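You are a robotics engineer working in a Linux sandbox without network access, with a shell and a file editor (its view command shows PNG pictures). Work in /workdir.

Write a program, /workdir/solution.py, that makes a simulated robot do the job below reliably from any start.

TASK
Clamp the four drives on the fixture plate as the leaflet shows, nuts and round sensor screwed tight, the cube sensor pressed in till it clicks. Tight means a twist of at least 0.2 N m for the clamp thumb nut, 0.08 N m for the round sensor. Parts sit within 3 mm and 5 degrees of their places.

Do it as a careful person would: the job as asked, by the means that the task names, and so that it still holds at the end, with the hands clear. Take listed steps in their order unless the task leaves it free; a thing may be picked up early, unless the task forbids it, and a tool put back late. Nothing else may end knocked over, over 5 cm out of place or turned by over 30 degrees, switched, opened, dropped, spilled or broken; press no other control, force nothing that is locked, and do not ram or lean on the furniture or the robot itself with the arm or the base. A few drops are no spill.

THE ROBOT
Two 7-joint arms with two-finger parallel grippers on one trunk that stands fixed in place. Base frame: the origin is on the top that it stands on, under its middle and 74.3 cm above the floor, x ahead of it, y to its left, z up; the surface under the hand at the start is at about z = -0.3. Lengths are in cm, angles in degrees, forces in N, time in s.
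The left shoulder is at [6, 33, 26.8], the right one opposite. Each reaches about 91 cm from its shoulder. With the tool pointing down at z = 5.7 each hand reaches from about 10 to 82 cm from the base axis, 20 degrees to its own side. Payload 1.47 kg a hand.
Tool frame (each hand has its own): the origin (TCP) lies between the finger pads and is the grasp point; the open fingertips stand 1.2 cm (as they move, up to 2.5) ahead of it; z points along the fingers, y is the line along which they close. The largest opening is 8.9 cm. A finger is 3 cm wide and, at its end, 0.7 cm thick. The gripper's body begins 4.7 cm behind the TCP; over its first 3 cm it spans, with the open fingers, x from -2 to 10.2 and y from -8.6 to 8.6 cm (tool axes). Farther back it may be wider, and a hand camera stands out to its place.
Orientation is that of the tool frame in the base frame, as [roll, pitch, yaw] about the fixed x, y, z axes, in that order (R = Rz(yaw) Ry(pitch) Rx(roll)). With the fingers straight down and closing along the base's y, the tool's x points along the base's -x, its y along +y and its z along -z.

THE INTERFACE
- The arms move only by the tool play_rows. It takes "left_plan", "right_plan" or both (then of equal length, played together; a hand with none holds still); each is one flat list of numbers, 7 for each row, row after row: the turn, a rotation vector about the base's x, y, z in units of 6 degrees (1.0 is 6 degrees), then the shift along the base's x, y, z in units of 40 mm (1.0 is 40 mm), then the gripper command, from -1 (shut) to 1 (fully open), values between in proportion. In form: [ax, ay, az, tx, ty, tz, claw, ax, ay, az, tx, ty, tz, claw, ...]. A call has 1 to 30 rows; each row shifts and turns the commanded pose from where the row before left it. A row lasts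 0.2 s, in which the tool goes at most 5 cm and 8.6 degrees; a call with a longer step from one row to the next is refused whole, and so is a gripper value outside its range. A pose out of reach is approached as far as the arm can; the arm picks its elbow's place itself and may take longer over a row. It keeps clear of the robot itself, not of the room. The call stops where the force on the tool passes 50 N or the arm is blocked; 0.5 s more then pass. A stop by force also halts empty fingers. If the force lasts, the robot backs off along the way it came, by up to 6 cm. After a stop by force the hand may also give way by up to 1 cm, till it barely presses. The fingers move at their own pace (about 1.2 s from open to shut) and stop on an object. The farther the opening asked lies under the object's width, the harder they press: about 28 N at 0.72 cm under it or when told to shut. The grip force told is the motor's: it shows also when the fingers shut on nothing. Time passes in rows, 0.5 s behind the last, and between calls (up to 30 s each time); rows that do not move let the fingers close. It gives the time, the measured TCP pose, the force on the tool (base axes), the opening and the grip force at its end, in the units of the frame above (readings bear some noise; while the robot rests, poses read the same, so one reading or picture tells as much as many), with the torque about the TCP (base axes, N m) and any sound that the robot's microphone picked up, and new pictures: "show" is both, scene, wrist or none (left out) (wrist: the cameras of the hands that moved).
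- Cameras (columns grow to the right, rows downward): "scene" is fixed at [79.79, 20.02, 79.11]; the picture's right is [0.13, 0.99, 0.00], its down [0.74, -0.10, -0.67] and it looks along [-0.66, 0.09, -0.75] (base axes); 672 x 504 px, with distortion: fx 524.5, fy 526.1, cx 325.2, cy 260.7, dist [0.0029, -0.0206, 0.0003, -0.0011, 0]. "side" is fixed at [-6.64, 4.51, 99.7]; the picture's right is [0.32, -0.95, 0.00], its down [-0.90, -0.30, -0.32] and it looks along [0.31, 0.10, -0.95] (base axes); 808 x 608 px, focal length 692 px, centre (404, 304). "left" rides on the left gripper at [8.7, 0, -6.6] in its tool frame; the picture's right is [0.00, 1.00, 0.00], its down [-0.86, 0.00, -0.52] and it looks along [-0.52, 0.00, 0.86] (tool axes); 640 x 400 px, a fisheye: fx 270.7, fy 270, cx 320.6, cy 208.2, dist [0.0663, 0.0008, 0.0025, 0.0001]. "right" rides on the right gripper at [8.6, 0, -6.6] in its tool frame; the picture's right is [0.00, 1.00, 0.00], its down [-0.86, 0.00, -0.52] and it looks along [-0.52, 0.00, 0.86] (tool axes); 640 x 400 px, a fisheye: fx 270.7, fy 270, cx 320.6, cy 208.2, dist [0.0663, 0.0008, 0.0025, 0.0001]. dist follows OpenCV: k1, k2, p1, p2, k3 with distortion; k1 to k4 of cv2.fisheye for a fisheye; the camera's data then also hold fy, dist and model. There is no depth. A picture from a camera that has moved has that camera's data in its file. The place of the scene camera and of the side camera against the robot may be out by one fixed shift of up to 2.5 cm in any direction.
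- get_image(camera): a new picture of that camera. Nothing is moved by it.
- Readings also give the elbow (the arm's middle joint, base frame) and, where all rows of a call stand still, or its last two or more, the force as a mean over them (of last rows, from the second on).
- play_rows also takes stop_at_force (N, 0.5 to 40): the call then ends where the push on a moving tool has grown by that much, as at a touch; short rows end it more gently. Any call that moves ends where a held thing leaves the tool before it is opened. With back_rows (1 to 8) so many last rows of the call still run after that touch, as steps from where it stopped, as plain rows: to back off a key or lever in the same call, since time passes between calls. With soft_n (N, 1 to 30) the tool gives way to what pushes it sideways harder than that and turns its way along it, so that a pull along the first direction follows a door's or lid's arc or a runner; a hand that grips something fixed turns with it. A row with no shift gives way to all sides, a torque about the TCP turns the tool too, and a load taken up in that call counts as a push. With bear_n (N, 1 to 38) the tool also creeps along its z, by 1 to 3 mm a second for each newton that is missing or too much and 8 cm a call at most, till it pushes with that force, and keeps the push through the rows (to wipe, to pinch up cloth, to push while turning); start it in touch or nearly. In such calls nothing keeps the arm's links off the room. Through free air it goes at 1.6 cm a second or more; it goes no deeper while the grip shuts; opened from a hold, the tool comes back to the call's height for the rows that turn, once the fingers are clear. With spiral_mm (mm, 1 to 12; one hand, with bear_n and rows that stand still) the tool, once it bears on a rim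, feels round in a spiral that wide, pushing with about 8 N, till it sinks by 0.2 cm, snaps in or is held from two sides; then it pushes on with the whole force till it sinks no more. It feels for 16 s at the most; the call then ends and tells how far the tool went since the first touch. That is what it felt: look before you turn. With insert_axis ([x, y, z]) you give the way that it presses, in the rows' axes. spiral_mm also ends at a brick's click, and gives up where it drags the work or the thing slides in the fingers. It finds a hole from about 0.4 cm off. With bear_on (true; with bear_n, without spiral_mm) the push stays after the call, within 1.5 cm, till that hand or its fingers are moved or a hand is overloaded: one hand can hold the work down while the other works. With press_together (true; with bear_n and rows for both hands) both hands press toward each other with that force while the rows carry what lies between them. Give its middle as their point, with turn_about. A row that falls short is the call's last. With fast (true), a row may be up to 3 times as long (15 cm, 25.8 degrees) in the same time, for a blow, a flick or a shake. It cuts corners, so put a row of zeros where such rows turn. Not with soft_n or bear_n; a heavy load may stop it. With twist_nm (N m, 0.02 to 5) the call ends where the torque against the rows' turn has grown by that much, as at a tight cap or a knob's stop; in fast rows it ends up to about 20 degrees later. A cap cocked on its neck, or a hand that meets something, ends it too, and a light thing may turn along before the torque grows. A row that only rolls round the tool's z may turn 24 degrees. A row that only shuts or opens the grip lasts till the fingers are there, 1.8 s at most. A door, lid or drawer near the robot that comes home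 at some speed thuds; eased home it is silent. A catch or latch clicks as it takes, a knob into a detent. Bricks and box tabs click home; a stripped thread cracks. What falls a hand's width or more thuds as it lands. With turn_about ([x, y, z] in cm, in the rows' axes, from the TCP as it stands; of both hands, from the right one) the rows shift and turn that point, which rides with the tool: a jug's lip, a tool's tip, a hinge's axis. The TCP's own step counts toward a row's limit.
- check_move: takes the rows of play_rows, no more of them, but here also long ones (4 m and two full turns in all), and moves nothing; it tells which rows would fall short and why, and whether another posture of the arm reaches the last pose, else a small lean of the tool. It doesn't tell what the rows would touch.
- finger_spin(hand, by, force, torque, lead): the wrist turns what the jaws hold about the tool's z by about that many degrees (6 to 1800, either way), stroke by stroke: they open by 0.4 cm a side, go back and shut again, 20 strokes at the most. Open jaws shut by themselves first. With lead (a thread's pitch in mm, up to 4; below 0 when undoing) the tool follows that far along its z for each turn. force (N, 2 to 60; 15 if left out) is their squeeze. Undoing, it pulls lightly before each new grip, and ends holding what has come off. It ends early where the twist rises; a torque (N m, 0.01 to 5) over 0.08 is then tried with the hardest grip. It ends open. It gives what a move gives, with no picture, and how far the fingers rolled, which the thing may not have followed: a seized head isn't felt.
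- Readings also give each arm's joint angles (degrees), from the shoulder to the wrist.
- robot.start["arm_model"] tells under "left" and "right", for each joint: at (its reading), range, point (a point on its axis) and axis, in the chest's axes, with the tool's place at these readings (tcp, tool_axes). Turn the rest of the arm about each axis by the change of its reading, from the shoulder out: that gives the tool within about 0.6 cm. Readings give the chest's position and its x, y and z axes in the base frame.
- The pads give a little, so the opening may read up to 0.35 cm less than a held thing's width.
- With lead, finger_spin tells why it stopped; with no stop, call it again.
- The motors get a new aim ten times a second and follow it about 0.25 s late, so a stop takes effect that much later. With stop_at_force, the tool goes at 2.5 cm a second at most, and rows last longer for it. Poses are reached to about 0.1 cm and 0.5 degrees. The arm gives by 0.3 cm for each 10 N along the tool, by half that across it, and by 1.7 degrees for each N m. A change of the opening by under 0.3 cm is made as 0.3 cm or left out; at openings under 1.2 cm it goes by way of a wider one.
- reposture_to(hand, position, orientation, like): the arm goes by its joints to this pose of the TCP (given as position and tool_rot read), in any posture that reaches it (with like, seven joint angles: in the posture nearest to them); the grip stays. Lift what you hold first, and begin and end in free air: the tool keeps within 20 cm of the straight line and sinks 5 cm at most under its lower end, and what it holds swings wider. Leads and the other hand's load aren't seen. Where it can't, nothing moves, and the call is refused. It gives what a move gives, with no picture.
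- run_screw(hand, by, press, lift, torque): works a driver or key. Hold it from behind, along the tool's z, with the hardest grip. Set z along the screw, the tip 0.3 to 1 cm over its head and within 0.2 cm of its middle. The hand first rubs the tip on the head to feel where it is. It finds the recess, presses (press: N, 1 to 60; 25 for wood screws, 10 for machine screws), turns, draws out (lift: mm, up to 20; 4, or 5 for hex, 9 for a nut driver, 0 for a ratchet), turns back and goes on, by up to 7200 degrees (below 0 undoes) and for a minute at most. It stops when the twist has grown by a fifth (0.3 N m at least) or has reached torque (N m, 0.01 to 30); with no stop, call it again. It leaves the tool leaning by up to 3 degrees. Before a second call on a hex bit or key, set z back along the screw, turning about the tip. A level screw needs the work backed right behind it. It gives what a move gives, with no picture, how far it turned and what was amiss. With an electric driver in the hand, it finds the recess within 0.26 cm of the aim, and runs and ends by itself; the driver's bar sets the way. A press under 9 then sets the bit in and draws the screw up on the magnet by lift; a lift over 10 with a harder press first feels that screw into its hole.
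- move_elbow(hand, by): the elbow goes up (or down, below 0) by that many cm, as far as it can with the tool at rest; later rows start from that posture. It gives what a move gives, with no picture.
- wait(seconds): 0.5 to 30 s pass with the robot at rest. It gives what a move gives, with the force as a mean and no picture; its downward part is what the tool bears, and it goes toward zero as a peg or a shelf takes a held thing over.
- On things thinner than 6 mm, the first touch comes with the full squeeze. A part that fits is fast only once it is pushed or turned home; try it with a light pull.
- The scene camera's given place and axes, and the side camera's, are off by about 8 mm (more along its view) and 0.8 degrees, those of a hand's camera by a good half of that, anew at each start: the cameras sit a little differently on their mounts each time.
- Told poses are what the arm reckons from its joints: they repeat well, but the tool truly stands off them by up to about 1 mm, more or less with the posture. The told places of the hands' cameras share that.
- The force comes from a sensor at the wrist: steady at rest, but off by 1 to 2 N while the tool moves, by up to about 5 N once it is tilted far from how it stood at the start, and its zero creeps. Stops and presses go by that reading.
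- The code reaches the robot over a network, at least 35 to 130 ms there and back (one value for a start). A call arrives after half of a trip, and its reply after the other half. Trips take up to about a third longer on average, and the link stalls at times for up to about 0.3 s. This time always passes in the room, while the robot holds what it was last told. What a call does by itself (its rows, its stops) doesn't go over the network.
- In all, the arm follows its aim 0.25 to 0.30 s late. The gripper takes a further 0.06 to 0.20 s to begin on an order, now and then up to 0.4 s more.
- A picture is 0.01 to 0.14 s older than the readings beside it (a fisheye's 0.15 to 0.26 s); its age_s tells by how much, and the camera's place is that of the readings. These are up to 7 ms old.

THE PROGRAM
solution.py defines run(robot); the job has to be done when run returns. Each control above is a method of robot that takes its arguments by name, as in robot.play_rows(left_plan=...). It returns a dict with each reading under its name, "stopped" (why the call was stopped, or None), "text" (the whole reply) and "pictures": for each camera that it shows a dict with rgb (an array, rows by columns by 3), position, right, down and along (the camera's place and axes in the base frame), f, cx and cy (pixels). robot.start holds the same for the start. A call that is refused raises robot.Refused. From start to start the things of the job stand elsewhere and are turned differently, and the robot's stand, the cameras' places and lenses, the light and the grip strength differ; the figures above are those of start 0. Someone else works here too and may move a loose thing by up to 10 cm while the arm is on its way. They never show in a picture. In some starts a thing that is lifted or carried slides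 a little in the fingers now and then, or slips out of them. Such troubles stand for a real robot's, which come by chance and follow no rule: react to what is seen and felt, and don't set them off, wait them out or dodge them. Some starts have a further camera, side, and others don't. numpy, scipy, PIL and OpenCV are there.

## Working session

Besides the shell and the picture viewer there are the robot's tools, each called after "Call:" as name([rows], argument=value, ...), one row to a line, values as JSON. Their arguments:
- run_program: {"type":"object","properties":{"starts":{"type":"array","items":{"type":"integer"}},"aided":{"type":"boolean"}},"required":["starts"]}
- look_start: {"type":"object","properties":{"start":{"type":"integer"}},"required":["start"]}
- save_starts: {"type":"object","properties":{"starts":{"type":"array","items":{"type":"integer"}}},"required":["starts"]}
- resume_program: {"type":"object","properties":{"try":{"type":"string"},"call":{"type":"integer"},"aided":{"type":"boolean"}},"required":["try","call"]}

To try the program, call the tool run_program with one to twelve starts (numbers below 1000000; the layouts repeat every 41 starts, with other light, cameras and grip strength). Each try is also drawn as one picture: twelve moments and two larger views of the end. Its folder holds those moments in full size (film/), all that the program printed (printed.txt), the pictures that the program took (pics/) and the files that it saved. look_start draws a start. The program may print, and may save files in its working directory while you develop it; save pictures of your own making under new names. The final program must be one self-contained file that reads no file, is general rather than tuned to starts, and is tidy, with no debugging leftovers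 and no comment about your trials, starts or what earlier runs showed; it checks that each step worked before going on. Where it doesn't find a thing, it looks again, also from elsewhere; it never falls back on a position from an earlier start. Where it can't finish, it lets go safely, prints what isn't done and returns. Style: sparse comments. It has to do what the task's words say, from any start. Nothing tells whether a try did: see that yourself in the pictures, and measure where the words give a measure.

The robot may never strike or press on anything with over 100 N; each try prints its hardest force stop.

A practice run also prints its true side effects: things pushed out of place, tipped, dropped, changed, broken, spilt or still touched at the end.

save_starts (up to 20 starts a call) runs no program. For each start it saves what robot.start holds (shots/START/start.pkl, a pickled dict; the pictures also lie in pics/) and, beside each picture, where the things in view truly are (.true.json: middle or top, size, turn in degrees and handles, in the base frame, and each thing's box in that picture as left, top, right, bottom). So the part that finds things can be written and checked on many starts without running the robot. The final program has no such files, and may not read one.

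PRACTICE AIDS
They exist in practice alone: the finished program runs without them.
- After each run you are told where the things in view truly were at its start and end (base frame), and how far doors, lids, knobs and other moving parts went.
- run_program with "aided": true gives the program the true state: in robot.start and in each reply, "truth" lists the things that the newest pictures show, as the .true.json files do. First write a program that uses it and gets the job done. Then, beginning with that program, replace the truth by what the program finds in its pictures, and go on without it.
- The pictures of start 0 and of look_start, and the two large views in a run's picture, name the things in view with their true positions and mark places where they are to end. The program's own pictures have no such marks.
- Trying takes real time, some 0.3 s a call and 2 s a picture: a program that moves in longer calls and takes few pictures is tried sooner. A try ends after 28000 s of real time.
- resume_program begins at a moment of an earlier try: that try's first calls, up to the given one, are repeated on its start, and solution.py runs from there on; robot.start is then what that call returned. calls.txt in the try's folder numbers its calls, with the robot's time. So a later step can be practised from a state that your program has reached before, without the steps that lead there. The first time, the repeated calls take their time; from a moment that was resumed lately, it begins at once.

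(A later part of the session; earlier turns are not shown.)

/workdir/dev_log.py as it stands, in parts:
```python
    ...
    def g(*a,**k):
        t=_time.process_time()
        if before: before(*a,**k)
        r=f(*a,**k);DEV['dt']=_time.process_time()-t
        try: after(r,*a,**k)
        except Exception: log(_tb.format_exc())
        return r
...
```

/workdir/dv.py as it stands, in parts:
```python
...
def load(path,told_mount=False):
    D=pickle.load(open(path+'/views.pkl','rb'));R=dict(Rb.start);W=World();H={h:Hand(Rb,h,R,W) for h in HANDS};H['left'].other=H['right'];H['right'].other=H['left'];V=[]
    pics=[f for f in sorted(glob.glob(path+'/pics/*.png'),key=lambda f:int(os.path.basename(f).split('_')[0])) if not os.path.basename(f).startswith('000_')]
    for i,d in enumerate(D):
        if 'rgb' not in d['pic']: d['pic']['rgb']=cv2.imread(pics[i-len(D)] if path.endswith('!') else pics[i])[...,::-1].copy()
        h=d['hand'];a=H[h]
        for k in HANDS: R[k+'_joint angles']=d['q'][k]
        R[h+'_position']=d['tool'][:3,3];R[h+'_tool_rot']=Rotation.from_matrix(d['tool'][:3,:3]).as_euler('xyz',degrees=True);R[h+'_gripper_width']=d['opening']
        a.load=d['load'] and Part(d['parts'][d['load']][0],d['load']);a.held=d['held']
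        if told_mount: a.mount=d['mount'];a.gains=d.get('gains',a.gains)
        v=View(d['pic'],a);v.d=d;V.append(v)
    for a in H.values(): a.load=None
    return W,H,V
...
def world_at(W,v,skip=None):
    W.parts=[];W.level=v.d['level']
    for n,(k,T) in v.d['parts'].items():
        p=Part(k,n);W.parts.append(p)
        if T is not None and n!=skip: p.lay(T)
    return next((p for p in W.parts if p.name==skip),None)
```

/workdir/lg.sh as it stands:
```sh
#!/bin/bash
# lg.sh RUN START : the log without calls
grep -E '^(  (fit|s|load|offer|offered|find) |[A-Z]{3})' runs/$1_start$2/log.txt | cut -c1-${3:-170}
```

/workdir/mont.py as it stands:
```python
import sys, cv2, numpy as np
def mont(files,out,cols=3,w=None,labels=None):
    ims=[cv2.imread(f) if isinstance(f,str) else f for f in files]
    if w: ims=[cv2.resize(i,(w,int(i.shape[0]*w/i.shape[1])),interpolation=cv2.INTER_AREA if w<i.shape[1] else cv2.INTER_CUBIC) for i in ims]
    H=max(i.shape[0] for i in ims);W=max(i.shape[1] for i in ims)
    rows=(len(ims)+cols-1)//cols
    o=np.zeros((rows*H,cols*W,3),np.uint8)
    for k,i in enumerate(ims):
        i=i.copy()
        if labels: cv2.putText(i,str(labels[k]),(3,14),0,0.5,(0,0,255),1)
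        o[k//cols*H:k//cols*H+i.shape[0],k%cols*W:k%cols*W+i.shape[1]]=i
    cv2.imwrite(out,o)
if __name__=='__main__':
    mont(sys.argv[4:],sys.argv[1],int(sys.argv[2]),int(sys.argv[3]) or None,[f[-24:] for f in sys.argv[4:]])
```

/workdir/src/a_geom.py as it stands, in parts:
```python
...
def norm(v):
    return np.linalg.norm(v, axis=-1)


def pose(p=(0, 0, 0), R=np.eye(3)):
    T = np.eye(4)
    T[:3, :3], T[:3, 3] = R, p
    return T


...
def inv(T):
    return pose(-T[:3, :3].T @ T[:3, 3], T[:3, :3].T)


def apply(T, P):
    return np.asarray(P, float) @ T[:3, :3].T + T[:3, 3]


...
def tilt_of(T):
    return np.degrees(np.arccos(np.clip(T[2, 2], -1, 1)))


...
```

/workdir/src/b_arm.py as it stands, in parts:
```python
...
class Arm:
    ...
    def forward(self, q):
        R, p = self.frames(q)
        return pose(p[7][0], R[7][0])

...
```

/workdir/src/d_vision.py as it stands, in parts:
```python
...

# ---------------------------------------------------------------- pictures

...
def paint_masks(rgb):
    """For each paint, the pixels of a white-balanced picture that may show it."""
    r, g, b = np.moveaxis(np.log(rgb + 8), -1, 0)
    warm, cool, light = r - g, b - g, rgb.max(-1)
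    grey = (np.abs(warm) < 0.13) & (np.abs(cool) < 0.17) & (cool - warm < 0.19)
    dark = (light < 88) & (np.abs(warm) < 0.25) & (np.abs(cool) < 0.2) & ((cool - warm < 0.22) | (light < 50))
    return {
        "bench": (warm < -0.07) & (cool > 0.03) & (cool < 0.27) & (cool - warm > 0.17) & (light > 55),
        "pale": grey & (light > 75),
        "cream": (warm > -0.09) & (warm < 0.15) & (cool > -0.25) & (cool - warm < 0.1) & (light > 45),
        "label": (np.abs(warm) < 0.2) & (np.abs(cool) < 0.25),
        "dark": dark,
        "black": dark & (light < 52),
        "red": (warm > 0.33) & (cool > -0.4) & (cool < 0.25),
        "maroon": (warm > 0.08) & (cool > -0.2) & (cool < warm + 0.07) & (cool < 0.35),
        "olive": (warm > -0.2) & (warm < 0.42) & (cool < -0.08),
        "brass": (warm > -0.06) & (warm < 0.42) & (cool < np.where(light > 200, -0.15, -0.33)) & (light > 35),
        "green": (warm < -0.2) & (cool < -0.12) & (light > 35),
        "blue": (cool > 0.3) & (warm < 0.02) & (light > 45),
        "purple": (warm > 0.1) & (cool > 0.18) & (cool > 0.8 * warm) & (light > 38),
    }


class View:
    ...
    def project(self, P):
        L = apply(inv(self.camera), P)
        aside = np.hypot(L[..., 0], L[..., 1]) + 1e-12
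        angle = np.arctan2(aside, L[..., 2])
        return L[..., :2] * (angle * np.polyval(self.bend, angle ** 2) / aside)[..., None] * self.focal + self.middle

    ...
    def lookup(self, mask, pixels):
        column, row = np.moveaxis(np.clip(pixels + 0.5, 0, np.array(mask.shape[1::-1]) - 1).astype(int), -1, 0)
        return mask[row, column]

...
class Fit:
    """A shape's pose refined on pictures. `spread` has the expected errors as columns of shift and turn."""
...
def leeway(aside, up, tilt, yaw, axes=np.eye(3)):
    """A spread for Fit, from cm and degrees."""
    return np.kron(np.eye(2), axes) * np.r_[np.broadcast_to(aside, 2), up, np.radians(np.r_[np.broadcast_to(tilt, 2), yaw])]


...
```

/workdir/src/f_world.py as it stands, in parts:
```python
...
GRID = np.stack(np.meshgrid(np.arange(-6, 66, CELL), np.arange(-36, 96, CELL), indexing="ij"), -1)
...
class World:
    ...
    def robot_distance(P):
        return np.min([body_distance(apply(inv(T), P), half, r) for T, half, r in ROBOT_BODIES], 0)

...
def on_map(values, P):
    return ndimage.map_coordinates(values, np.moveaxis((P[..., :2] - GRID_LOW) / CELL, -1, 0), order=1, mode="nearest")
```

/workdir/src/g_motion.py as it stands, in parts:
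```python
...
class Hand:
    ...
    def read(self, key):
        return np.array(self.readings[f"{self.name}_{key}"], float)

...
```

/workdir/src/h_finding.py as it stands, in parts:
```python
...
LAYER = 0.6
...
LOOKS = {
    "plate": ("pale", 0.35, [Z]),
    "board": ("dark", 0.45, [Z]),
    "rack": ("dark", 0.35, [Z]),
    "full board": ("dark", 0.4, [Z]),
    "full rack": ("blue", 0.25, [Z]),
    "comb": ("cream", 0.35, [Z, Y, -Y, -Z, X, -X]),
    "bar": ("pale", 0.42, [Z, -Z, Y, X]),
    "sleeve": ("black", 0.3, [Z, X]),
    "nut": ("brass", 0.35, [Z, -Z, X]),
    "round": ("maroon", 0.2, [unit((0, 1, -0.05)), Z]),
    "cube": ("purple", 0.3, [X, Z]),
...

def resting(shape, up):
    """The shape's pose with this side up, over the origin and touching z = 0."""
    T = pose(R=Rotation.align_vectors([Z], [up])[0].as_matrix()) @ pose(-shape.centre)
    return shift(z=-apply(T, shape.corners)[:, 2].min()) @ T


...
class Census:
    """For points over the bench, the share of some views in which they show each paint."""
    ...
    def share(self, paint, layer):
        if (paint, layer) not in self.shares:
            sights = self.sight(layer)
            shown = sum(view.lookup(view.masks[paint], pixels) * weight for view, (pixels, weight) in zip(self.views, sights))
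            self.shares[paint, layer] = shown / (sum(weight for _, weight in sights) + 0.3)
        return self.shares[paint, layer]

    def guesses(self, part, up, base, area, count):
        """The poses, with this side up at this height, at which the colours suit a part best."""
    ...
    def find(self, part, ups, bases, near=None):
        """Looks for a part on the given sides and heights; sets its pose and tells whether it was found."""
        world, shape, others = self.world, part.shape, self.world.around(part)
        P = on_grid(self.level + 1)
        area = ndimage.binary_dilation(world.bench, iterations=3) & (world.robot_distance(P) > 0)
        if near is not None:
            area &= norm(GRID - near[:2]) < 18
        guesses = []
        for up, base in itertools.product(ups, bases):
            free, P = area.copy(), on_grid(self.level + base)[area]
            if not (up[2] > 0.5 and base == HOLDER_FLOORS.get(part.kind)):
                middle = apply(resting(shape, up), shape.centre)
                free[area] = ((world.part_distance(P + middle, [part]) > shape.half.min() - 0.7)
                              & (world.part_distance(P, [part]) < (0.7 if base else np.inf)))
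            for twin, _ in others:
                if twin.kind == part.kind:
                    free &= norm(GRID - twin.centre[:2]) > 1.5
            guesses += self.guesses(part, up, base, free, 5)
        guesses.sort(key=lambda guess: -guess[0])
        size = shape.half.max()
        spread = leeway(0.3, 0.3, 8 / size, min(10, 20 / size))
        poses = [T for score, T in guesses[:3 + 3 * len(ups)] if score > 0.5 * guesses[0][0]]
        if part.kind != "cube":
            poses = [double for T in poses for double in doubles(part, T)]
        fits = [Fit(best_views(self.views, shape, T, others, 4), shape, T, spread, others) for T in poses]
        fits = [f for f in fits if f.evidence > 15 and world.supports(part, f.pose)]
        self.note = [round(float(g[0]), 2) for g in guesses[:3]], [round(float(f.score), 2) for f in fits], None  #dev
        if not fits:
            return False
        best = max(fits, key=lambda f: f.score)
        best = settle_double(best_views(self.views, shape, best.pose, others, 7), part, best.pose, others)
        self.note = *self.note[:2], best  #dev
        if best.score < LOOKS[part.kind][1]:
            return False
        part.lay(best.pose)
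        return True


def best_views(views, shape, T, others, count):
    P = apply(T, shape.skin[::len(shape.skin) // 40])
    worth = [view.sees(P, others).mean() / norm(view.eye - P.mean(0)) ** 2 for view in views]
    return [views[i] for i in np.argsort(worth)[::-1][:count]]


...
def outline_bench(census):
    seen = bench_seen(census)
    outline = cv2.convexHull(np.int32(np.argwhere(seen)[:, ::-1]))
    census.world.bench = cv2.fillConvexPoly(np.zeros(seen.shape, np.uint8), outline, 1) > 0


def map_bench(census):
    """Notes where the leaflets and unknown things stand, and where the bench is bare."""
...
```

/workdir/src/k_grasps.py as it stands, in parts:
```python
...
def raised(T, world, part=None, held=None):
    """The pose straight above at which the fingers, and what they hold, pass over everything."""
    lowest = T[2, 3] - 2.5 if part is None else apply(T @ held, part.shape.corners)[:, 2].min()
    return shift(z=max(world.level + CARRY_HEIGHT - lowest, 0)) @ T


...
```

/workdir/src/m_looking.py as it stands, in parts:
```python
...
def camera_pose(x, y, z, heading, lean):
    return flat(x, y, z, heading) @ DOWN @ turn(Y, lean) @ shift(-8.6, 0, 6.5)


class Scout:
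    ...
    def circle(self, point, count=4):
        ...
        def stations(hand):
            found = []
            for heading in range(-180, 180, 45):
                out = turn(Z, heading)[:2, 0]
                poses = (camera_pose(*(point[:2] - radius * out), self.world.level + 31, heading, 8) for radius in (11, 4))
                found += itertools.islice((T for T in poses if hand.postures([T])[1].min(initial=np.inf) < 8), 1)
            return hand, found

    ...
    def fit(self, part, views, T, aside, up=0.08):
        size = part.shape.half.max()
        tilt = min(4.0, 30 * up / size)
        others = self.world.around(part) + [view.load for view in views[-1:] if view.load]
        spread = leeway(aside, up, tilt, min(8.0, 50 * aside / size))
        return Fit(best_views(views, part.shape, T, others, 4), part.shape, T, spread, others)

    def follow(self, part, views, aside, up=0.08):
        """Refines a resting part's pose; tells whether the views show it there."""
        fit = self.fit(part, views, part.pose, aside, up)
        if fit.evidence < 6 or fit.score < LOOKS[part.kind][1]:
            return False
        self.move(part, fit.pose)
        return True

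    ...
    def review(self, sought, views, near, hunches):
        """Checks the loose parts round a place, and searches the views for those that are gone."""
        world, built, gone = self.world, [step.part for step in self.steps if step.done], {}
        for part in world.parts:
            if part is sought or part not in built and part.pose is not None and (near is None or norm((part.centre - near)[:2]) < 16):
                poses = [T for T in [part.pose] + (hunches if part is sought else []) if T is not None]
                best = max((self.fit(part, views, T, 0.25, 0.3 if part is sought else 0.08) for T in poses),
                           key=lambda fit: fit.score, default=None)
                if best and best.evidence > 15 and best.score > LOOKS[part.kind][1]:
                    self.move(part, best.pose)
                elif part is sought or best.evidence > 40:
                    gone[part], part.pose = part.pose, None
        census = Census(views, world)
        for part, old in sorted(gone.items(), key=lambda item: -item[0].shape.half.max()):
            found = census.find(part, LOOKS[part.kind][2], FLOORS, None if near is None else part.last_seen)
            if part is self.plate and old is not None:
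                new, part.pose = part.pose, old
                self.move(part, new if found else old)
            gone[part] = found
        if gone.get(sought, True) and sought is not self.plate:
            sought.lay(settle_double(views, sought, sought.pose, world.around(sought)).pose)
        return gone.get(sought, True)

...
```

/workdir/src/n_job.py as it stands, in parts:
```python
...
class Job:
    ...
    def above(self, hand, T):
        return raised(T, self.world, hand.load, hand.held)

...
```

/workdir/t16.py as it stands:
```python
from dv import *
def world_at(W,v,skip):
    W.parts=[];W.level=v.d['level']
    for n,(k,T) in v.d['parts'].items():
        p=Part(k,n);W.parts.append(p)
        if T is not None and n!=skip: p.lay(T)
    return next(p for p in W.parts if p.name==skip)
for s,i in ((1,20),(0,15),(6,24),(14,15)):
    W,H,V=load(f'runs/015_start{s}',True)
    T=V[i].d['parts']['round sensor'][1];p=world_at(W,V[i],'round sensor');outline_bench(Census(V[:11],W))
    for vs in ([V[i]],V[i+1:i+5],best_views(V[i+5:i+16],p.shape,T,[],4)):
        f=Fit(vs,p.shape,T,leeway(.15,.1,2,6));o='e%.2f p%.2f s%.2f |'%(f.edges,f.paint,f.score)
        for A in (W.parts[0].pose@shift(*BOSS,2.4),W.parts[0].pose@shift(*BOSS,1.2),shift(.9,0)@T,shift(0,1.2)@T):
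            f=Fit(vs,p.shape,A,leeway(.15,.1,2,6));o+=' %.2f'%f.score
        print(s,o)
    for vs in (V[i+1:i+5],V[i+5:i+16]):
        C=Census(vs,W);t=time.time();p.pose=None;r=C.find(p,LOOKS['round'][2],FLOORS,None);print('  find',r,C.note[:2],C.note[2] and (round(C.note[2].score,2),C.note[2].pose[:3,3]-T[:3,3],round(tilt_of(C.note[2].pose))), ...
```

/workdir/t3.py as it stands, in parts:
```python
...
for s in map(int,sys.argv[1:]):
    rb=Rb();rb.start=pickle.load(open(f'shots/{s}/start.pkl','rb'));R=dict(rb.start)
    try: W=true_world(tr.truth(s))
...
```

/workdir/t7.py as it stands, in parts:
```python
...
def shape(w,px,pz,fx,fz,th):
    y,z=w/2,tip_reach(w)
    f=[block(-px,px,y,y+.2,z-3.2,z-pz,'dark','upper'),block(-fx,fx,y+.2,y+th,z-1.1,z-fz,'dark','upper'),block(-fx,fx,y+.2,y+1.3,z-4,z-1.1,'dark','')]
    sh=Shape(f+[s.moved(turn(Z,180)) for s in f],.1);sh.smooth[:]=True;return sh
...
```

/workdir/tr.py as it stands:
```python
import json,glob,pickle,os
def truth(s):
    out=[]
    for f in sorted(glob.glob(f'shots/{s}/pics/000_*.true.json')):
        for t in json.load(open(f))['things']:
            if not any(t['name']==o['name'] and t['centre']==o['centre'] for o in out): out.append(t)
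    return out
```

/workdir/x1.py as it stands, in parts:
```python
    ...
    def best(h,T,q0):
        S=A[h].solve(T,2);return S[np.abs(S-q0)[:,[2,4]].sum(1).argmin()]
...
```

View /workdir/v/sh.png

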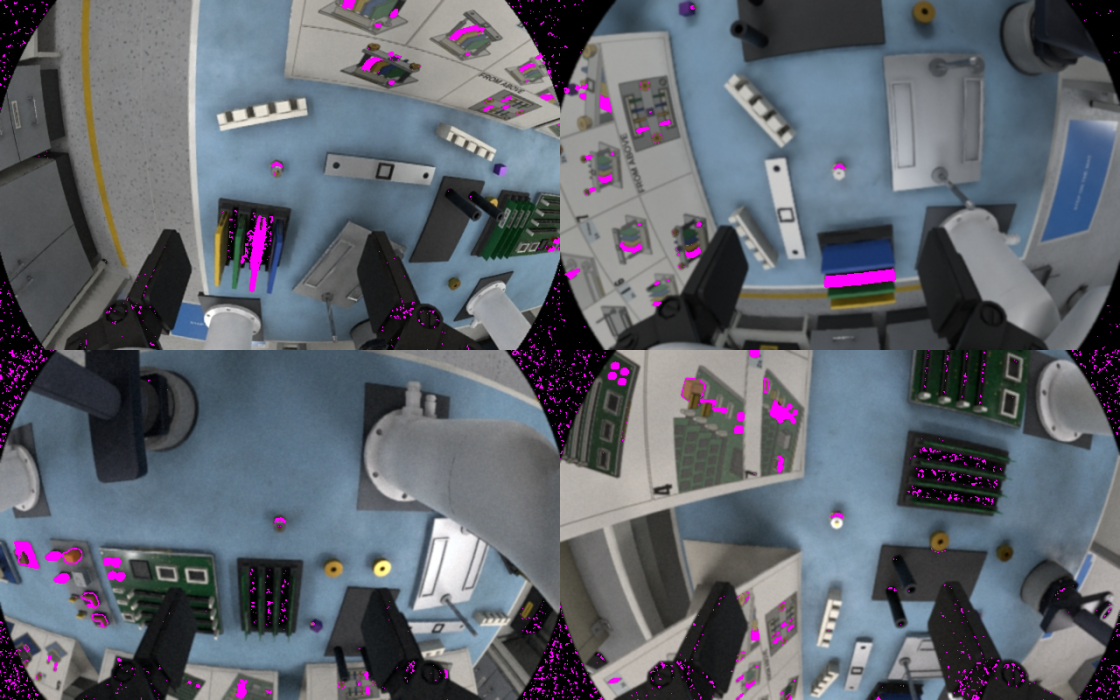

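```bash
cd /workdir && export OMP_NUM_THREADS=1 && python3 - <<'E'
s=open('src/d_vision.py').read()
s=s.replace('(cool < warm + 0.07) & (cool < 0.35),','(cool < warm + 0.07) & (cool < 0.35) & (light > 38),')
s=s.replace('(warm < 0.42) & (cool < -0.08),','(warm < 0.42) & (cool < -0.08) & (light > 30),')
open('src/d_vision.py','w').write(s)
s=open('src/h_finding.py').read()
s=s.replace('"round": ("maroon", 0.2,','"round": ("maroon", 0.3,')
s=s.replace('"sleeve": ("black", 0.3,','"sleeve": ("black", 0.2,').replace('"bar": ("pale", 0.42,','"bar": ("pale", 0.36,')
s=s.replace('''def resting(shape, up):''','''def likeness(part, fit):
    """1 or more where a fit shows the part; the round sensor shows little of itself from above."""
    return fit.score / LOOKS[part.kind][1] * (2.7 if part.kind == "round" and tilt_of(fit.pose) < 20 else 1)


def resting(shape, up):''')
s=s.replace('''        area = ndimage.binary_dilation(world.bench, iterations=3) & (world.robot_distance(P) > 0)
''','''        area = ndimage.binary_dilation(world.bench if world.bare is None else world.bare > 0, iterations=3)
        area &= world.robot_distance(P) > 0
''')
s=s.replace('''            guesses += self.guesses(part, up, base, free, 5)
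        guesses.sort(key=lambda guess: -guess[0])
''','''            guesses += self.guesses(part, up, base, free, 2 if base else 5)
        guesses.sort(key=lambda guess: -guess[0])
''')
s=s.replace("guesses[:3 + 3 * len(ups)] if score > 0.5 * guesses[0][0]]","guesses[:6 if len(ups) == 1 else 24] if score > 0.35 * guesses[0][0]]")
s=s.replace("best = max(fits, key=lambda f: f.score)","best = max(fits, key=lambda fit: likeness(part, fit))")
s=s.replace("if best.score < LOOKS[part.kind][1]:","if likeness(part, best) < 1:")
open('src/h_finding.py','w').write(s)
s=open('src/m_looking.py').read()
s=s.replace("fit.score < LOOKS[part.kind][1]:","likeness(part, fit) < 1:")
s=s.replace("key=lambda fit: fit.score, default=None)","key=lambda fit: likeness(part, fit), default=None)")
s=s.replace("best.score > LOOKS[part.kind][1]:","likeness(part, best) > 1:")
s=s.replace('''                poses = (camera_pose(*(point[:2] - radius * out), self.world.level + 31, heading, 8) for radius in (11, 4))
''','''                poses = (camera_pose(*(point[:2] - radius * out), self.world.level + 27, heading, 6) for radius in (15, 10, 4))
                poses = (raised(T, self.world, hand.load, hand.held) for T in poses)
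''')
open('src/m_looking.py','w').write(s)
s=open('t16.py').read()
s=s[s.index('for s,i in'):]
s='from dv import *\n'+s.replace("outline_bench(Census(V[:11],W))","C=Census(V[:15 if s==6 else 11],W);outline_bench(C);map_bench(C)").replace("    for vs in ([V[i]],V","    for vs in () and ([V[i]],V").replace("C.note[:2]","C.note[0],sorted(C.note[1])[::-1][:6],len(C.note[1])")
open('t16.py','w').write(s)
E
python3 t16.py 2>&1 | sed 's/np.float64//'
```

```text
  find False [0.52, 0.51, 0.49] [0.14, 0.13, 0.13, 0.1, 0.09, 0.09] 22 ((0.07), array([ 10.134, -33.623,   0.105]), 1) 3
  find False [0.59, 0.53, 0.52] [0.1, 0.1, 0.08, 0.07, 0.06, 0.06] 14 ((0.12), array([ 10.491, -30.667,   3.057]), 171) 4
  find False [0.49, 0.37, 0.33] [0.11, 0.11, 0.09, 0.07, 0.07, 0.07] 25 ((0.08), array([  9.072, -26.423,   0.956]), 5) 2
  find False [0.53, 0.45, 0.44] [0.2, 0.17, 0.08, 0.08, 0.07, 0.06] 20 ((0.06), array([22.31 ,  9.008,  0.446]), 5) 4
  find False [0.46, 0.45, 0.41] [0.15, 0.15, 0.14, 0.1, 0.1, 0.09] 19 ((0.15), array([ 10.495, -28.273,   1.015]), 92) 2
  find True [0.76, 0.73, 0.62] [0.24, 0.19, 0.17, 0.17, 0.17, 0.16] 27 ((0.3), array([ 0.054,  0.007, -0.11 ]), 0) 4
  find False [0.62, 0.58, 0.56] [0.12, 0.11, 0.1, 0.1, 0.1, 0.09] 24 ((0.1), array([  4.784, -14.038,   3.116]), 171) 3
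  find True [0.62, 0.58, 0.56] [0.39, 0.18, 0.15, 0.15, 0.13, 0.12] 22 ((0.4), array([-0.082, -0.102,  0.003]), 1) 4
```

```bash
cd /workdir && export OMP_NUM_THREADS=1 && cat > t18.py <<'E'
from dv import *
ims=[]
for s,i in ((1,20),(0,15),(6,24),(14,15)):
    W,H,V=load(f'runs/015_start{s}',True)
    T=V[i].d['parts']['round sensor'][1];p=world_at(W,V[i],'round sensor');C=Census(V[:15 if s==6 else 11],W);outline_bench(C);map_bench(C)
    print(s,'bare',on_map(W.bare,T[None,:3,3]))
    for vs in (V[i+1:i+5],V[i+5:i+16]):
        C=Census(vs,W);area=W.bare>0
        G=C.guesses(p,Z,0,area,8)
        print([(round(float(a),2),round(float(norm(A[:2,3]-T[:2,3])),1)) for a,A in G])
        A=min(G,key=lambda g:norm(g[1][:2,3]-T[:2,3]))[1];bv=best_views(vs,p.shape,A,[],4);o=''
        for sp in (leeway(.3,.3,5,10),leeway(.25,.1,1,10),leeway(.25,.1,1,20)):
            f=Fit(bv,p.shape,A,sp);o+='  %.2f %s t%.0f'%(f.score,(f.pose-T)[:3,3].round(2),tilt_of(f.pose))
        print(o)
E
python3 t18.py
```

```text
1 bare [12.063]
[(0.24, 52.6), (0.22, 31.8), (0.22, 30.4), (0.17, 33.3)]
  0.03 [  9.9  -29.6   -0.07] t4  0.02 [  9.8  -29.49  -0.19] t0  0.03 [  9.89 -29.36  -0.18] t0
[(0.41, 0.0), (0.24, 32.5), (0.2, 53.8), (0.11, 52.2), (0.1, 1.7), (0.09, 17.5), (0.09, 30.6)]
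  0.29 [ 0.02  0.16 -0.13] t3  0.30 [ 0.    0.13 -0.13] t1  0.31 [-0.    0.13 -0.12] t1
0 bare [21.729]
[(0.27, 19.7), (0.22, 20.1), (0.16, 19.6), (0.15, 19.8), (0.09, 29.8), (0.09, 24.2)]
  0.03 [-0.26 19.32 -0.11] t2  0.03 [-0.24 19.88 -0.04] t0  0.03 [ 0.13 19.77 -0.1 ] t1
[(0.27, 0.0), (0.24, 19.6), (0.23, 20.2), (0.18, 20.4), (0.18, 20.0), (0.14, 20.1), (0.12, 45.8), (0.11, 20.2)]
  0.20 [-0.16 -0.15  0.13] t2  0.19 [-0.13 -0.09 -0.  ] t0  0.19 [-0.13 -0.11  0.01] t1
6 bare [6.378]
[(0.45, 37.8), (0.35, 34.9), (0.33, 40.0), (0.22, 34.6), (0.21, 46.1), (0.21, 38.5), (0.19, 33.9), (0.18, 19.1)]
  0.02 [18.73  5.2   0.41] t5  0.02 [18.65  5.23 -0.28] t0  0.02 [18.65  5.23 -0.26] t0
[(0.47, 0.0), (0.24, 49.9), (0.17, 45.3), (0.16, 46.7), (0.14, 39.2), (0.11, 37.6), (0.09, 38.3)]
  0.24 [ 0.03 -0.   -0.21] t1  0.24 [ 0.01  0.01 -0.24] t0  0.24 [ 0.01  0.01 -0.24] t0
14 bare [7.645]
[(0.34, 50.8), (0.32, 52.4), (0.3, 48.6), (0.28, 50.2), (0.23, 46.2), (0.21, 48.9), (0.2, 46.7), (0.16, 52.7)]
  0.02 [-10.14  45.3   -0.16] t1  0.02 [-10.17  45.29  -0.13] t0  0.02 [-10.17  45.29  -0.13] t0
[(0.58, 0.1), (0.34, 8.9), (0.33, 47.8), (0.28, 49.8), (0.28, 50.9), (0.27, 50.7), (0.25, 49.9), (0.24, 52.0)]
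  0.39 [-0.02 -0.12 -0.13] t1  0.39 [-0.01 -0.12 -0.13] t0  0.39 [-0.01 -0.13 -0.13] t0
```

```bash
cd /workdir && export OMP_NUM_THREADS=1 && cat > t19.py <<'E'
from dv import *
for s,i in ((1,20),(0,15),(6,24),(14,15)):
    W,H,V=load(f'runs/015_start{s}',True)
    T=V[i].d['parts']['round sensor'][1];p=world_at(W,V[i],'round sensor');C=Census(V[:15 if s==6 else 11],W);outline_bench(C);map_bench(C)
    vs=V[i+1:i+5];C=Census(vs,W)
    for r in (1.5,5,100):
        area=(norm(GRID-T[:2,3])<r)&(W.bare>0)
        print(s,r,[(round(float(a),2),(A[:2,3]-T[:2,3]).round(1)) for a,A in C.guesses(p,Z,0,area,2)],[round(float(on_map(C.share('maroon',l),T[None,:3,3])[0]),2) for l in range(-2,4)])
    print([v.lookup(v.image,v.project(T[:3,3])).round() for v in vs])
E
python3 t19.py; grep -n 'maroon"' src/d_vision.py; sed -n '/def guesses/,/return found/p' src/h_finding.py
```

```text
1 1.5 [(0.46, array([0. , 0.4]))] [0.24, 0.92, 0.71, 0.26, 0.25, 0.01]
1 5 [(0.46, array([0. , 0.4])), (0.09, array([1.6, 0.4]))] [0.24, 0.92, 0.71, 0.26, 0.25, 0.01]
1 100 [(0.24, array([  8., -52.])), (0.22, array([  9.2, -30.4]))] [0.24, 0.92, 0.71, 0.26, 0.25, 0.01]
[array([87., 84., 85.], dtype=float32), array([101.,  85.,  92.], dtype=float32), array([85., 55., 61.], dtype=float32), array([81., 69., 73.], dtype=float32)]
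0 1.5 [(0.36, array([0., 0.]))] [0.7, 0.69, 0.48, 0.03, 0.0, 0.02]
0 5 [(0.36, array([0., 0.])), (0.11, array([-0.4, -1.6]))] [0.7, 0.69, 0.48, 0.03, 0.0, 0.02]
0 100 [(0.27, array([ 1.2, 19.6])), (0.22, array([-4.4, 19.6]))] [0.7, 0.69, 0.48, 0.03, 0.0, 0.02]
[array([148., 146., 148.], dtype=float32), array([106.,  93.,  97.], dtype=float32), array([77., 63., 67.], dtype=float32), array([85., 73., 79.], dtype=float32)]
6 1.5 [(0.49, array([-0., -0.]))] [0.48, 0.91, 0.92, 0.09, 0.03, 0.0]
6 5 [(0.49, array([-0., -0.]))] [0.48, 0.91, 0.92, 0.09, 0.03, 0.0]
6 100 [(0.45, array([ 14.8, -34.8])), (0.35, array([34., -8.]))] [0.48, 0.91, 0.92, 0.09, 0.03, 0.0]
[array([103.,  97., 104.], dtype=float32), array([92., 86., 91.], dtype=float32), array([137., 130., 131.], dtype=float32), array([108.,  92.,  94.], dtype=float32)]
14 1.5 [(0.57, array([-0. , -0.1]))] [0.84, 0.88, 0.52, 0.32, 0.24, 0.2]
14 5 [(0.57, array([-0. , -0.1])), (0.11, array([ 0.4, -1.7]))] [0.84, 0.88, 0.52, 0.32, 0.24, 0.2]
14 100 [(0.34, array([-9.2, 49.9])), (0.32, array([-9.2, 51.5]))] [0.84, 0.88, 0.52, 0.32, 0.24, 0.2]
[array([151., 143., 149.], dtype=float32), array([165., 164., 170.], dtype=float32), array([92., 83., 83.], dtype=float32), array([90., 67., 73.], dtype=float32)]
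23:        "maroon": (warm > 0.08) & (cool > -0.2) & (cool < warm + 0.07) & (cool < 0.35) & (light > 38),
    def guesses(self, part, up, base, area, count):
        """The poses, with this side up at this height, at which the colours suit a part best."""
        shape, paint, rng = part.shape, LOOKS[part.kind][0], np.random.default_rng(0)
        T = shift(z=base) @ resting(shape, up)
        P, N, colours = apply(T, shape.skin), shape.skin_normals @ T[:3, :3].T, shape.skin_paints
        upper = (N[:, 2] > 0.5) | (P[:, 2] > max(base + 3, P[:, 2].max() - 1.5))
        inside = [(P[i], colours[i]) for i in rng.permutation(np.flatnonzero(upper & np.isin(colours, list(self.views[0].masks))))[:70]]
        top = P[colours == paint, 2].max()
        ring = (P + 0.8 * N)[(np.abs(N[:, 2]) < 0.5) & (P[:, 2] <= top)]
        if paint not in colours[upper]:
            # Slanted views show an upright band in front of the foot of its axis.
            inside, top = [(z * Z, paint) for z in (base, base + LAYER)], base
        ring = ring[body_distance(apply(inv(T), ring) - shape.centre, shape.half, shape.is_round) > 0.5]
        ring = rng.permutation(ring) * [1, 1, 0] + top * Z
        side = np.round(np.arctan2(*(ring / np.abs(ring).max(0)).T[:2]) / (np.pi / 2)) % 4

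        likely = ndimage.maximum_filter(self.share(paint, round(top / LAYER)), 4 * int(shape.half.max()) + 3)
        cells = np.argwhere(area & (likely > min(0.35, 0.6 * likely[area].max(initial=0))))
        yaws = np.arange(0, 360, 7.5 if np.ptp(P[:, :2]) > 5 else 22.5)

        def shown(point, its_paint):
            padded = np.pad(self.share(its_paint, round(point[2] / LAYER)), 40)
            steps, stride = np.round((spin(2, np.radians(yaws)) @ point)[:, :2] / CELL).astype(int), [padded.shape[1], 1]
            return padded.ravel()[((cells + 40) @ stride)[:, None] + steps @ stride]

        beside = [sum(shown(p, paint) for p in group) / max(len(group), 1) for group in (ring[side == k][:12] for k in range(4))]
        scores = sum(shown(*probe) for probe in inside) / len(inside) - 0.4 * (np.mean(beside, 0) + np.max(beside, 0))
        found = []
        while len(found) < count and scores.max(initial=0) > 0.08:
            i, k = np.unravel_index(scores.argmax(), scores.shape)
            found.append((scores[i, k], flat(*GRID[tuple(cells[i])], self.level, yaws[k]) @ T))
            alike = (np.abs(wrap(yaws - yaws[k], 180)) < 35) | (shape.is_round and abs(up[2]) > 0.5)
            scores[np.ix_(norm(cells - cells[i]) * CELL < max(1.5, 0.5 * shape.half.max()), alike)] = 0
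        return found
```

```bash
cd /workdir && export OMP_NUM_THREADS=1 && python3 - <<'E'
s=open('src/h_finding.py').read()
s=s.replace('''        if paint not in colours[upper]:
''','''        if part.kind == "round" and up[2] > 0.5:
''')
s=s.replace('''[(z * Z, paint) for z in (base, base + LAYER)], base''','''[((base + z) * Z, colour) for z, colour in ((0, paint), (LAYER, paint), (3, "olive"))], base''')
open('src/h_finding.py','w').write(s)
E
python3 t16.py 2>&1 | sed 's/np.float64//'; ./lg.sh 015 14 | grep -A12 -m1 'STEP' ; ./lg.sh 015 14 | grep -E 'LOCATED|TROUBLE' | tail -5; grep -E 'heard|stopped' runs/015_start14/log.txt | cut -c1-250 | head
```

```text
/workdir/src/h_finding.py:83: RuntimeWarning: invalid value encountered in divide
  side = np.round(np.arctan2(*(ring / np.abs(ring).max(0)).T[:2]) / (np.pi / 2)) % 4
  find True [0.64, 0.49, 0.36] [0.33, 0.14, 0.13, 0.12, 0.11, 0.11] 19 ((0.32), array([ 0.011,  0.161, -0.005]), 1) 2
  find True [0.64, 0.5, 0.46] [0.3, 0.14, 0.1, 0.08, 0.06, 0.05] 14 ((0.4), array([ 0.022,  0.194, -0.064]), 3) 4
  find True [0.52, 0.51, 0.4] [0.17, 0.11, 0.07, 0.07, 0.05, 0.05] 27 ((0.17), array([-0.167, -0.003, -0.033]), 1) 3
  find True [0.55, 0.43, 0.3] [0.22, 0.17, 0.13, 0.09, 0.08, 0.07] 23 ((0.19), array([-0.177, -0.068, -0.004]), 1) 4
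  find True [0.8, 0.41, 0.41] [0.23, 0.15, 0.15, 0.14, 0.1, 0.1] 14 ((0.23), array([ 0.09 ,  0.026, -0.243]), 1) 2
  find True [0.85, 0.63, 0.48] [0.25, 0.17, 0.16, 0.16, 0.15, 0.14] 33 ((0.3), array([ 0.058,  0.023, -0.12 ]), 1) 5
  find True [0.73, 0.43, 0.42] [0.24, 0.12, 0.11, 0.11, 0.08, 0.08] 21 ((0.24), array([-0.043, -0.073, -0.089]), 0) 3
  find True [0.74, 0.51, 0.46] [0.39, 0.18, 0.15, 0.11, 0.1, 0.09] 20 ((0.4), array([-0.082, -0.102,  0.003]), 1) 4
STEP round sensor call 37 t 51.0
PLAN round sensor sweep 10 ('left', 'cost 0.0', 'open 3.08', 'bench', array([ 40.8, -13.2,  -0.1])) 2s
  fit v11 round sensor 1 0.25 e0.57 p0.76 s0.43 n55 moved [0.04 0.01 0.02] off[-0.07  0.07  0.08] yaw7.3 tilt91.6/93
  fit v12 round sensor 1 0.25 e0.43 p0.85 s0.37 n75 moved [0.08 0.05 0.09] off[0.01 0.12 0.17] yaw7.3 tilt92.6/93
  fit v12 round sensor 2 0.08 e0.49 p0.76 s0.37 n131 moved [-0.03 -0.02 -0.01] off[-0.02  0.1   0.16] yaw7.3 tilt92.5/93
  offer [ 40.8  -10.83   2.74]
  offered [-0.01  0.03  0.16]
  fit v15 round sensor 1 0.08 e0.29 p0.42 s0.12 n46 moved [-0.03 -0.07  0.08] off[-0.03  0.07  0.16] yaw-70.1 tilt3.6/0
TROUBLE the round sensor did not stay as it was set down
LOCATE round sensor
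  fit v19 round sensor 4 0.25 e0.29 p0.29 s0.08 n120 moved [-0.05 -0.07 -0.11] off[-0.04  0.07 -0.03] yaw-64.8 tilt0.4/0
  fit v19 round sensor 4 0.25 e0.01 p0.00 s0.00 n111 moved [-0.17 -0.01  0.2 ] off[-7.19 18.49 -0.35] yaw62.0 tilt92.0/0
  fit v19 round sensor 4 0.25 e0.23 p0.00 s0.00 n4 moved [-0.06 -0.03  0.06] off[-27.23  36.82   2.45] yaw-79.1 tilt0.4/0
TROUBLE the round sensor is not to be seen
LOCATED round sensor [ 25.98 -10.39   0.7 ] off[-14.82   2.91  -0.8 ] yaw-6.3 tilt168.7/0
TROUBLE no hand can get at the round sensor
LOCATED round sensor [ 26.1  -10.48   0.46] off[-14.7    2.82  -1.04] yaw-1.3 tilt170.3/0
TROUBLE no hand can get at the round sensor
   #58 122.1 l play_r5 {stop_at_force: 4} p[40.79,-10.8,2.9] r[180.0,-55.5,-89.7] F[-0.4,-0.5,-0.7] T[-0.03,-0.02,0.01] w1.56/27.2  stopped in row 5 (left hand): the force on the tool changed by as much as was asked; the commanded pose now lies on th
```

```bash
cd /workdir && export OMP_NUM_THREADS=1 && cat > mv.py <<'E'
# mv.py RUN START [all]: when things moved while they were not the current part
import pickle,sys,numpy as np
def moves(run,s):
    D=pickle.load(open(f'runs/{run}_start{s}/views.pkl','rb'));last={};out=[]
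    for i,d in enumerate(D):
        for t in d['truth'] or []:
            L=last.setdefault(t['name'],[]);c=np.r_[t['centre'],t['yaw']/20,t['tilt']/20]
            if any(np.abs(c-o).max()<.11 for o in L): continue
            if d['tag'] and d['tag'].split()[-1 if 'drive' not in d['tag'] and 'sensor' not in d['tag'] else 0] not in t['name'] and L:
                o=min(L,key=lambda o:np.abs(c-o).max())
                if 'strip' not in t['name'] or np.abs(c-o).max()<1: out.append(f"v{i} #{d['n']} [{d['tag']}] {t['name']} {o[:3].tolist()}->{t['centre']} dyaw {(c-o)[3]*20:.0f} dtilt {(c-o)[4]*20:.0f}")
            L.append(c)
    return out
if __name__=='__main__':
    for s in sys.argv[2:]:
        for l in moves(sys.argv[1],s): print(s,l)
E
python3 mv.py 015 14 1 0 6; sed -n '/STEP/,$p' runs/015_start14/log.txt | grep '^   #' | head -16 | cut -c1-170
```

```text
14 v15 #62 [round sensor] comb block [42.0, 3.8, 1.5]->[42.2, 3.8, 1.5] dyaw 0 dtilt 0
   #38 85.8 l repost  p[34.68,6.02,17.02] r[180.0,36.1,40.8] F[0.4,-0.1,-0.1] T[-0.02,0.06,-0.04] w8.88/0.0 q[-64,8,91,131,28,66,54] d1 
   #39 87.6 l play_r1  p[34.68,6.03,17.0] r[180.0,36.1,40.8] F[0.2,-0.4,0.0] T[0.01,0.03,-0.04] w3.09/0.1  
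   #42 93.6 l play_r20 {stop_at_force: 5.0} p[34.89,6.07,7.23] r[-179.9,35.8,41.4] F[0.0,-0.3,0.1] T[0.02,0.0,-0.03] w3.09/0.1  
   #45 97.2 l play_r8 {stop_at_force: 5.0} p[34.86,6.08,3.27] r[180.0,36.3,41.3] F[-0.1,-0.1,0.4] T[0.0,-0.03,-0.01] w3.09/0.0  
   #46 98.6 l play_r1  p[34.85,6.07,3.26] r[179.9,36.8,41.2] F[0.2,-0.5,0.2] T[0.04,0.01,-0.05] w1.56/27.1  
   #47 100.3 l play_r5 {stop_at_force: 38} p[34.92,6.04,5.79] r[179.9,36.7,41.2] F[0.0,-0.4,-0.4] T[0.01,0.0,-0.04] w1.56/28.0  
   #48 102.5 l play_r8  p[34.95,6.07,17.17] r[-179.7,36.6,41.6] F[0.4,-0.1,-0.6] T[-0.02,0.06,-0.05] w1.56/27.9  
   #49 104.9 l repost  p[33.9,-29.87,45.05] r[117.0,-4.3,4.5] F[0.1,-0.7,-1.5] T[-0.13,-0.01,-0.02] w1.56/27.2 q[-4,26,78,102,-14,11,71] d3 
   #50 108.1 l repost  p[35.52,-18.65,13.47] r[151.3,-17.4,-42.3] F[-0.2,-0.2,-0.7] T[-0.02,-0.01,0.0] w1.56/27.5 q[40,20,16,116,43,28,-27] d1 
   #51 110.9 l repost  p[40.81,-10.81,16.81] r[179.9,-56.0,-89.7] F[-0.2,-0.7,-1.2] T[-0.07,0.0,-0.01] w1.56/28.3 q[84,13,-44,129,98,46,-126] d4 
   #54 118.3 l play_r27 {stop_at_force: 5.0} p[40.74,-10.8,3.54] r[179.9,-55.9,-89.7] F[-0.3,-0.8,-0.8] T[-0.01,-0.02,0.01] w1.56/27.6  
   #57 120.5 l play_r1 {stop_at_force: 8} p[40.73,-10.79,3.56] r[179.9,-55.9,-89.7] F[-0.1,-0.5,-0.7] T[-0.03,0.0,-0.01] w1.56/28.0  
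   #58 122.1 l play_r5 {stop_at_force: 4} p[40.79,-10.8,2.9] r[180.0,-55.5,-89.7] F[-0.4,-0.5,-0.7] T[-0.03,-0.02,0.01] w1.56/27.2  stopped in row 5 (left hand): the forc
   #59 123.3 l play_r1  p[40.8,-10.83,2.94] r[-179.9,-55.9,-90.3] F[-0.8,-1.5,1.5] T[0.17,-0.04,0.09] w3.03/0.1  
   #60 125.8 l play_r9 {stop_at_force: 8} p[40.8,-10.84,6.85] r[-179.9,-56.3,-90.3] F[0.0,-0.5,-0.6] T[-0.07,0.01,-0.03] w3.03/0.1  
   #63 129.1 l play_r6  p[40.71,-10.83,16.35] r[-180.0,-56.3,-90.3] F[0.0,-0.4,-0.8] T[-0.1,0.01,-0.05] w3.03/0.0  
```

```bash
cd /workdir && export OMP_NUM_THREADS=1 && ls runs/015_start14/film && cat > t20.py <<'E'
from dv import *
ims=[]
cands=[]
for s in (1,14,6):
    W,H,V=load(f'runs/015_start{s}',True)
    for v in V[:30]:
        o=v.hand.other;T=o.arm.forward(v.d['q'][o.name]);c=apply(T,[0,0,-9]);u=v.project(c)
        if (u>60).all() and u[0]<580 and u[1]<340: cands.append((norm(v.eye-c),v,T));print(s,V.index(v),apply(inv(T),v.eye).round())
for s in (0,1,3,6,7,9):
    st=pickle.load(open(f'shots/{s}/start.pkl','rb'));p=st['pictures']['scene']
    for h in ('right',):
        T=pose(st[h+'_position'],Rotation.from_euler('xyz',st[h+'_tool_rot'],degrees=True).as_matrix())
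        def pr(P):
            L=(P-p['position'])@np.c_[p['right'],p['down'],p['along']];return L[...,:2]/L[...,2:]*p['f']+[p['cx'],p['cy']]
        c=pr(apply(T,[0,0,-10]));k=400/(p['f']*36/norm(T[:3,3]-p['position']))
        ims.append(cv2.warpAffine((255*(p['rgb'][...,::-1]/255.)**.6).astype(np.uint8),np.array([[k,0,200-k*c[0]],[0,k,200-k*c[1]]]),(400,400),flags=cv2.INTER_CUBIC))
mont(ims[:3],'v/sh.png',3)
E
python3 t20.py
```

```text
00_0s.png
01_25s.png
02_46s.png
03_99s.png
04_126s.png
05_161s.png
06_189s.png
07_239s.png
08_300s.png
09_376s.png
10_442s.png
11_524s.png
```

View /workdir/runs/015_start14/film.png

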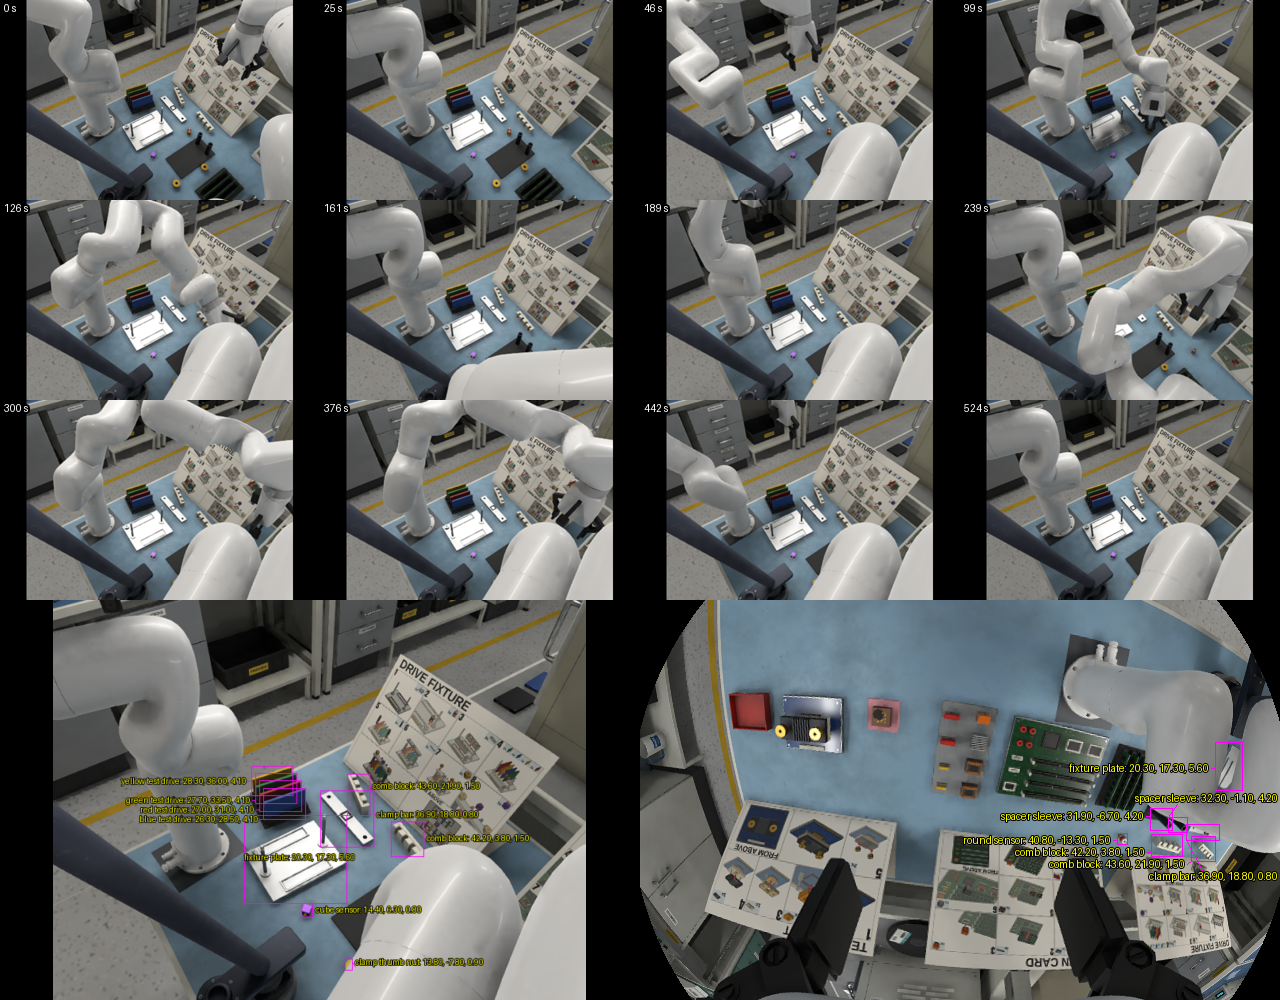

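```bash
cd /workdir && python3 - <<'E'
import cv2,numpy as np
from mont import mont
a=cv2.imread('v/sh.png');ims=[a[:,i*400:(i+1)*400] for i in range(2)]
for f,c in (('03_99s',(.55,.48)),('04_126s',(.68,.5))):
    im=cv2.imread(f'runs/015_start14/film/{f}.png');h,w=im.shape[:2];r=int(h*.2);x,y=int(c[0]*w),int(c[1]*h)
    ims.append(cv2.resize(im[y-r:y+r,x-r:x+r],(400,400),interpolation=cv2.INTER_CUBIC))
mont(ims,'v/sh2.png',4)
E
grep -E '#(5[6-9]|60) ' runs/015_start14/log.txt | cut -c100-420
```

```text
7] T[-0.03,0.0,-0.01] w1.56/28.0  
 T[-0.03,-0.02,0.01] w1.56/27.2  stopped in row 5 (left hand): the force on the tool changed by as much as was asked; the commanded pose now lies on the row's line, as far along as the tool got
9] w3.03/0.1  
] T[-0.07,0.01,-0.03] w3.03/0.1  
```

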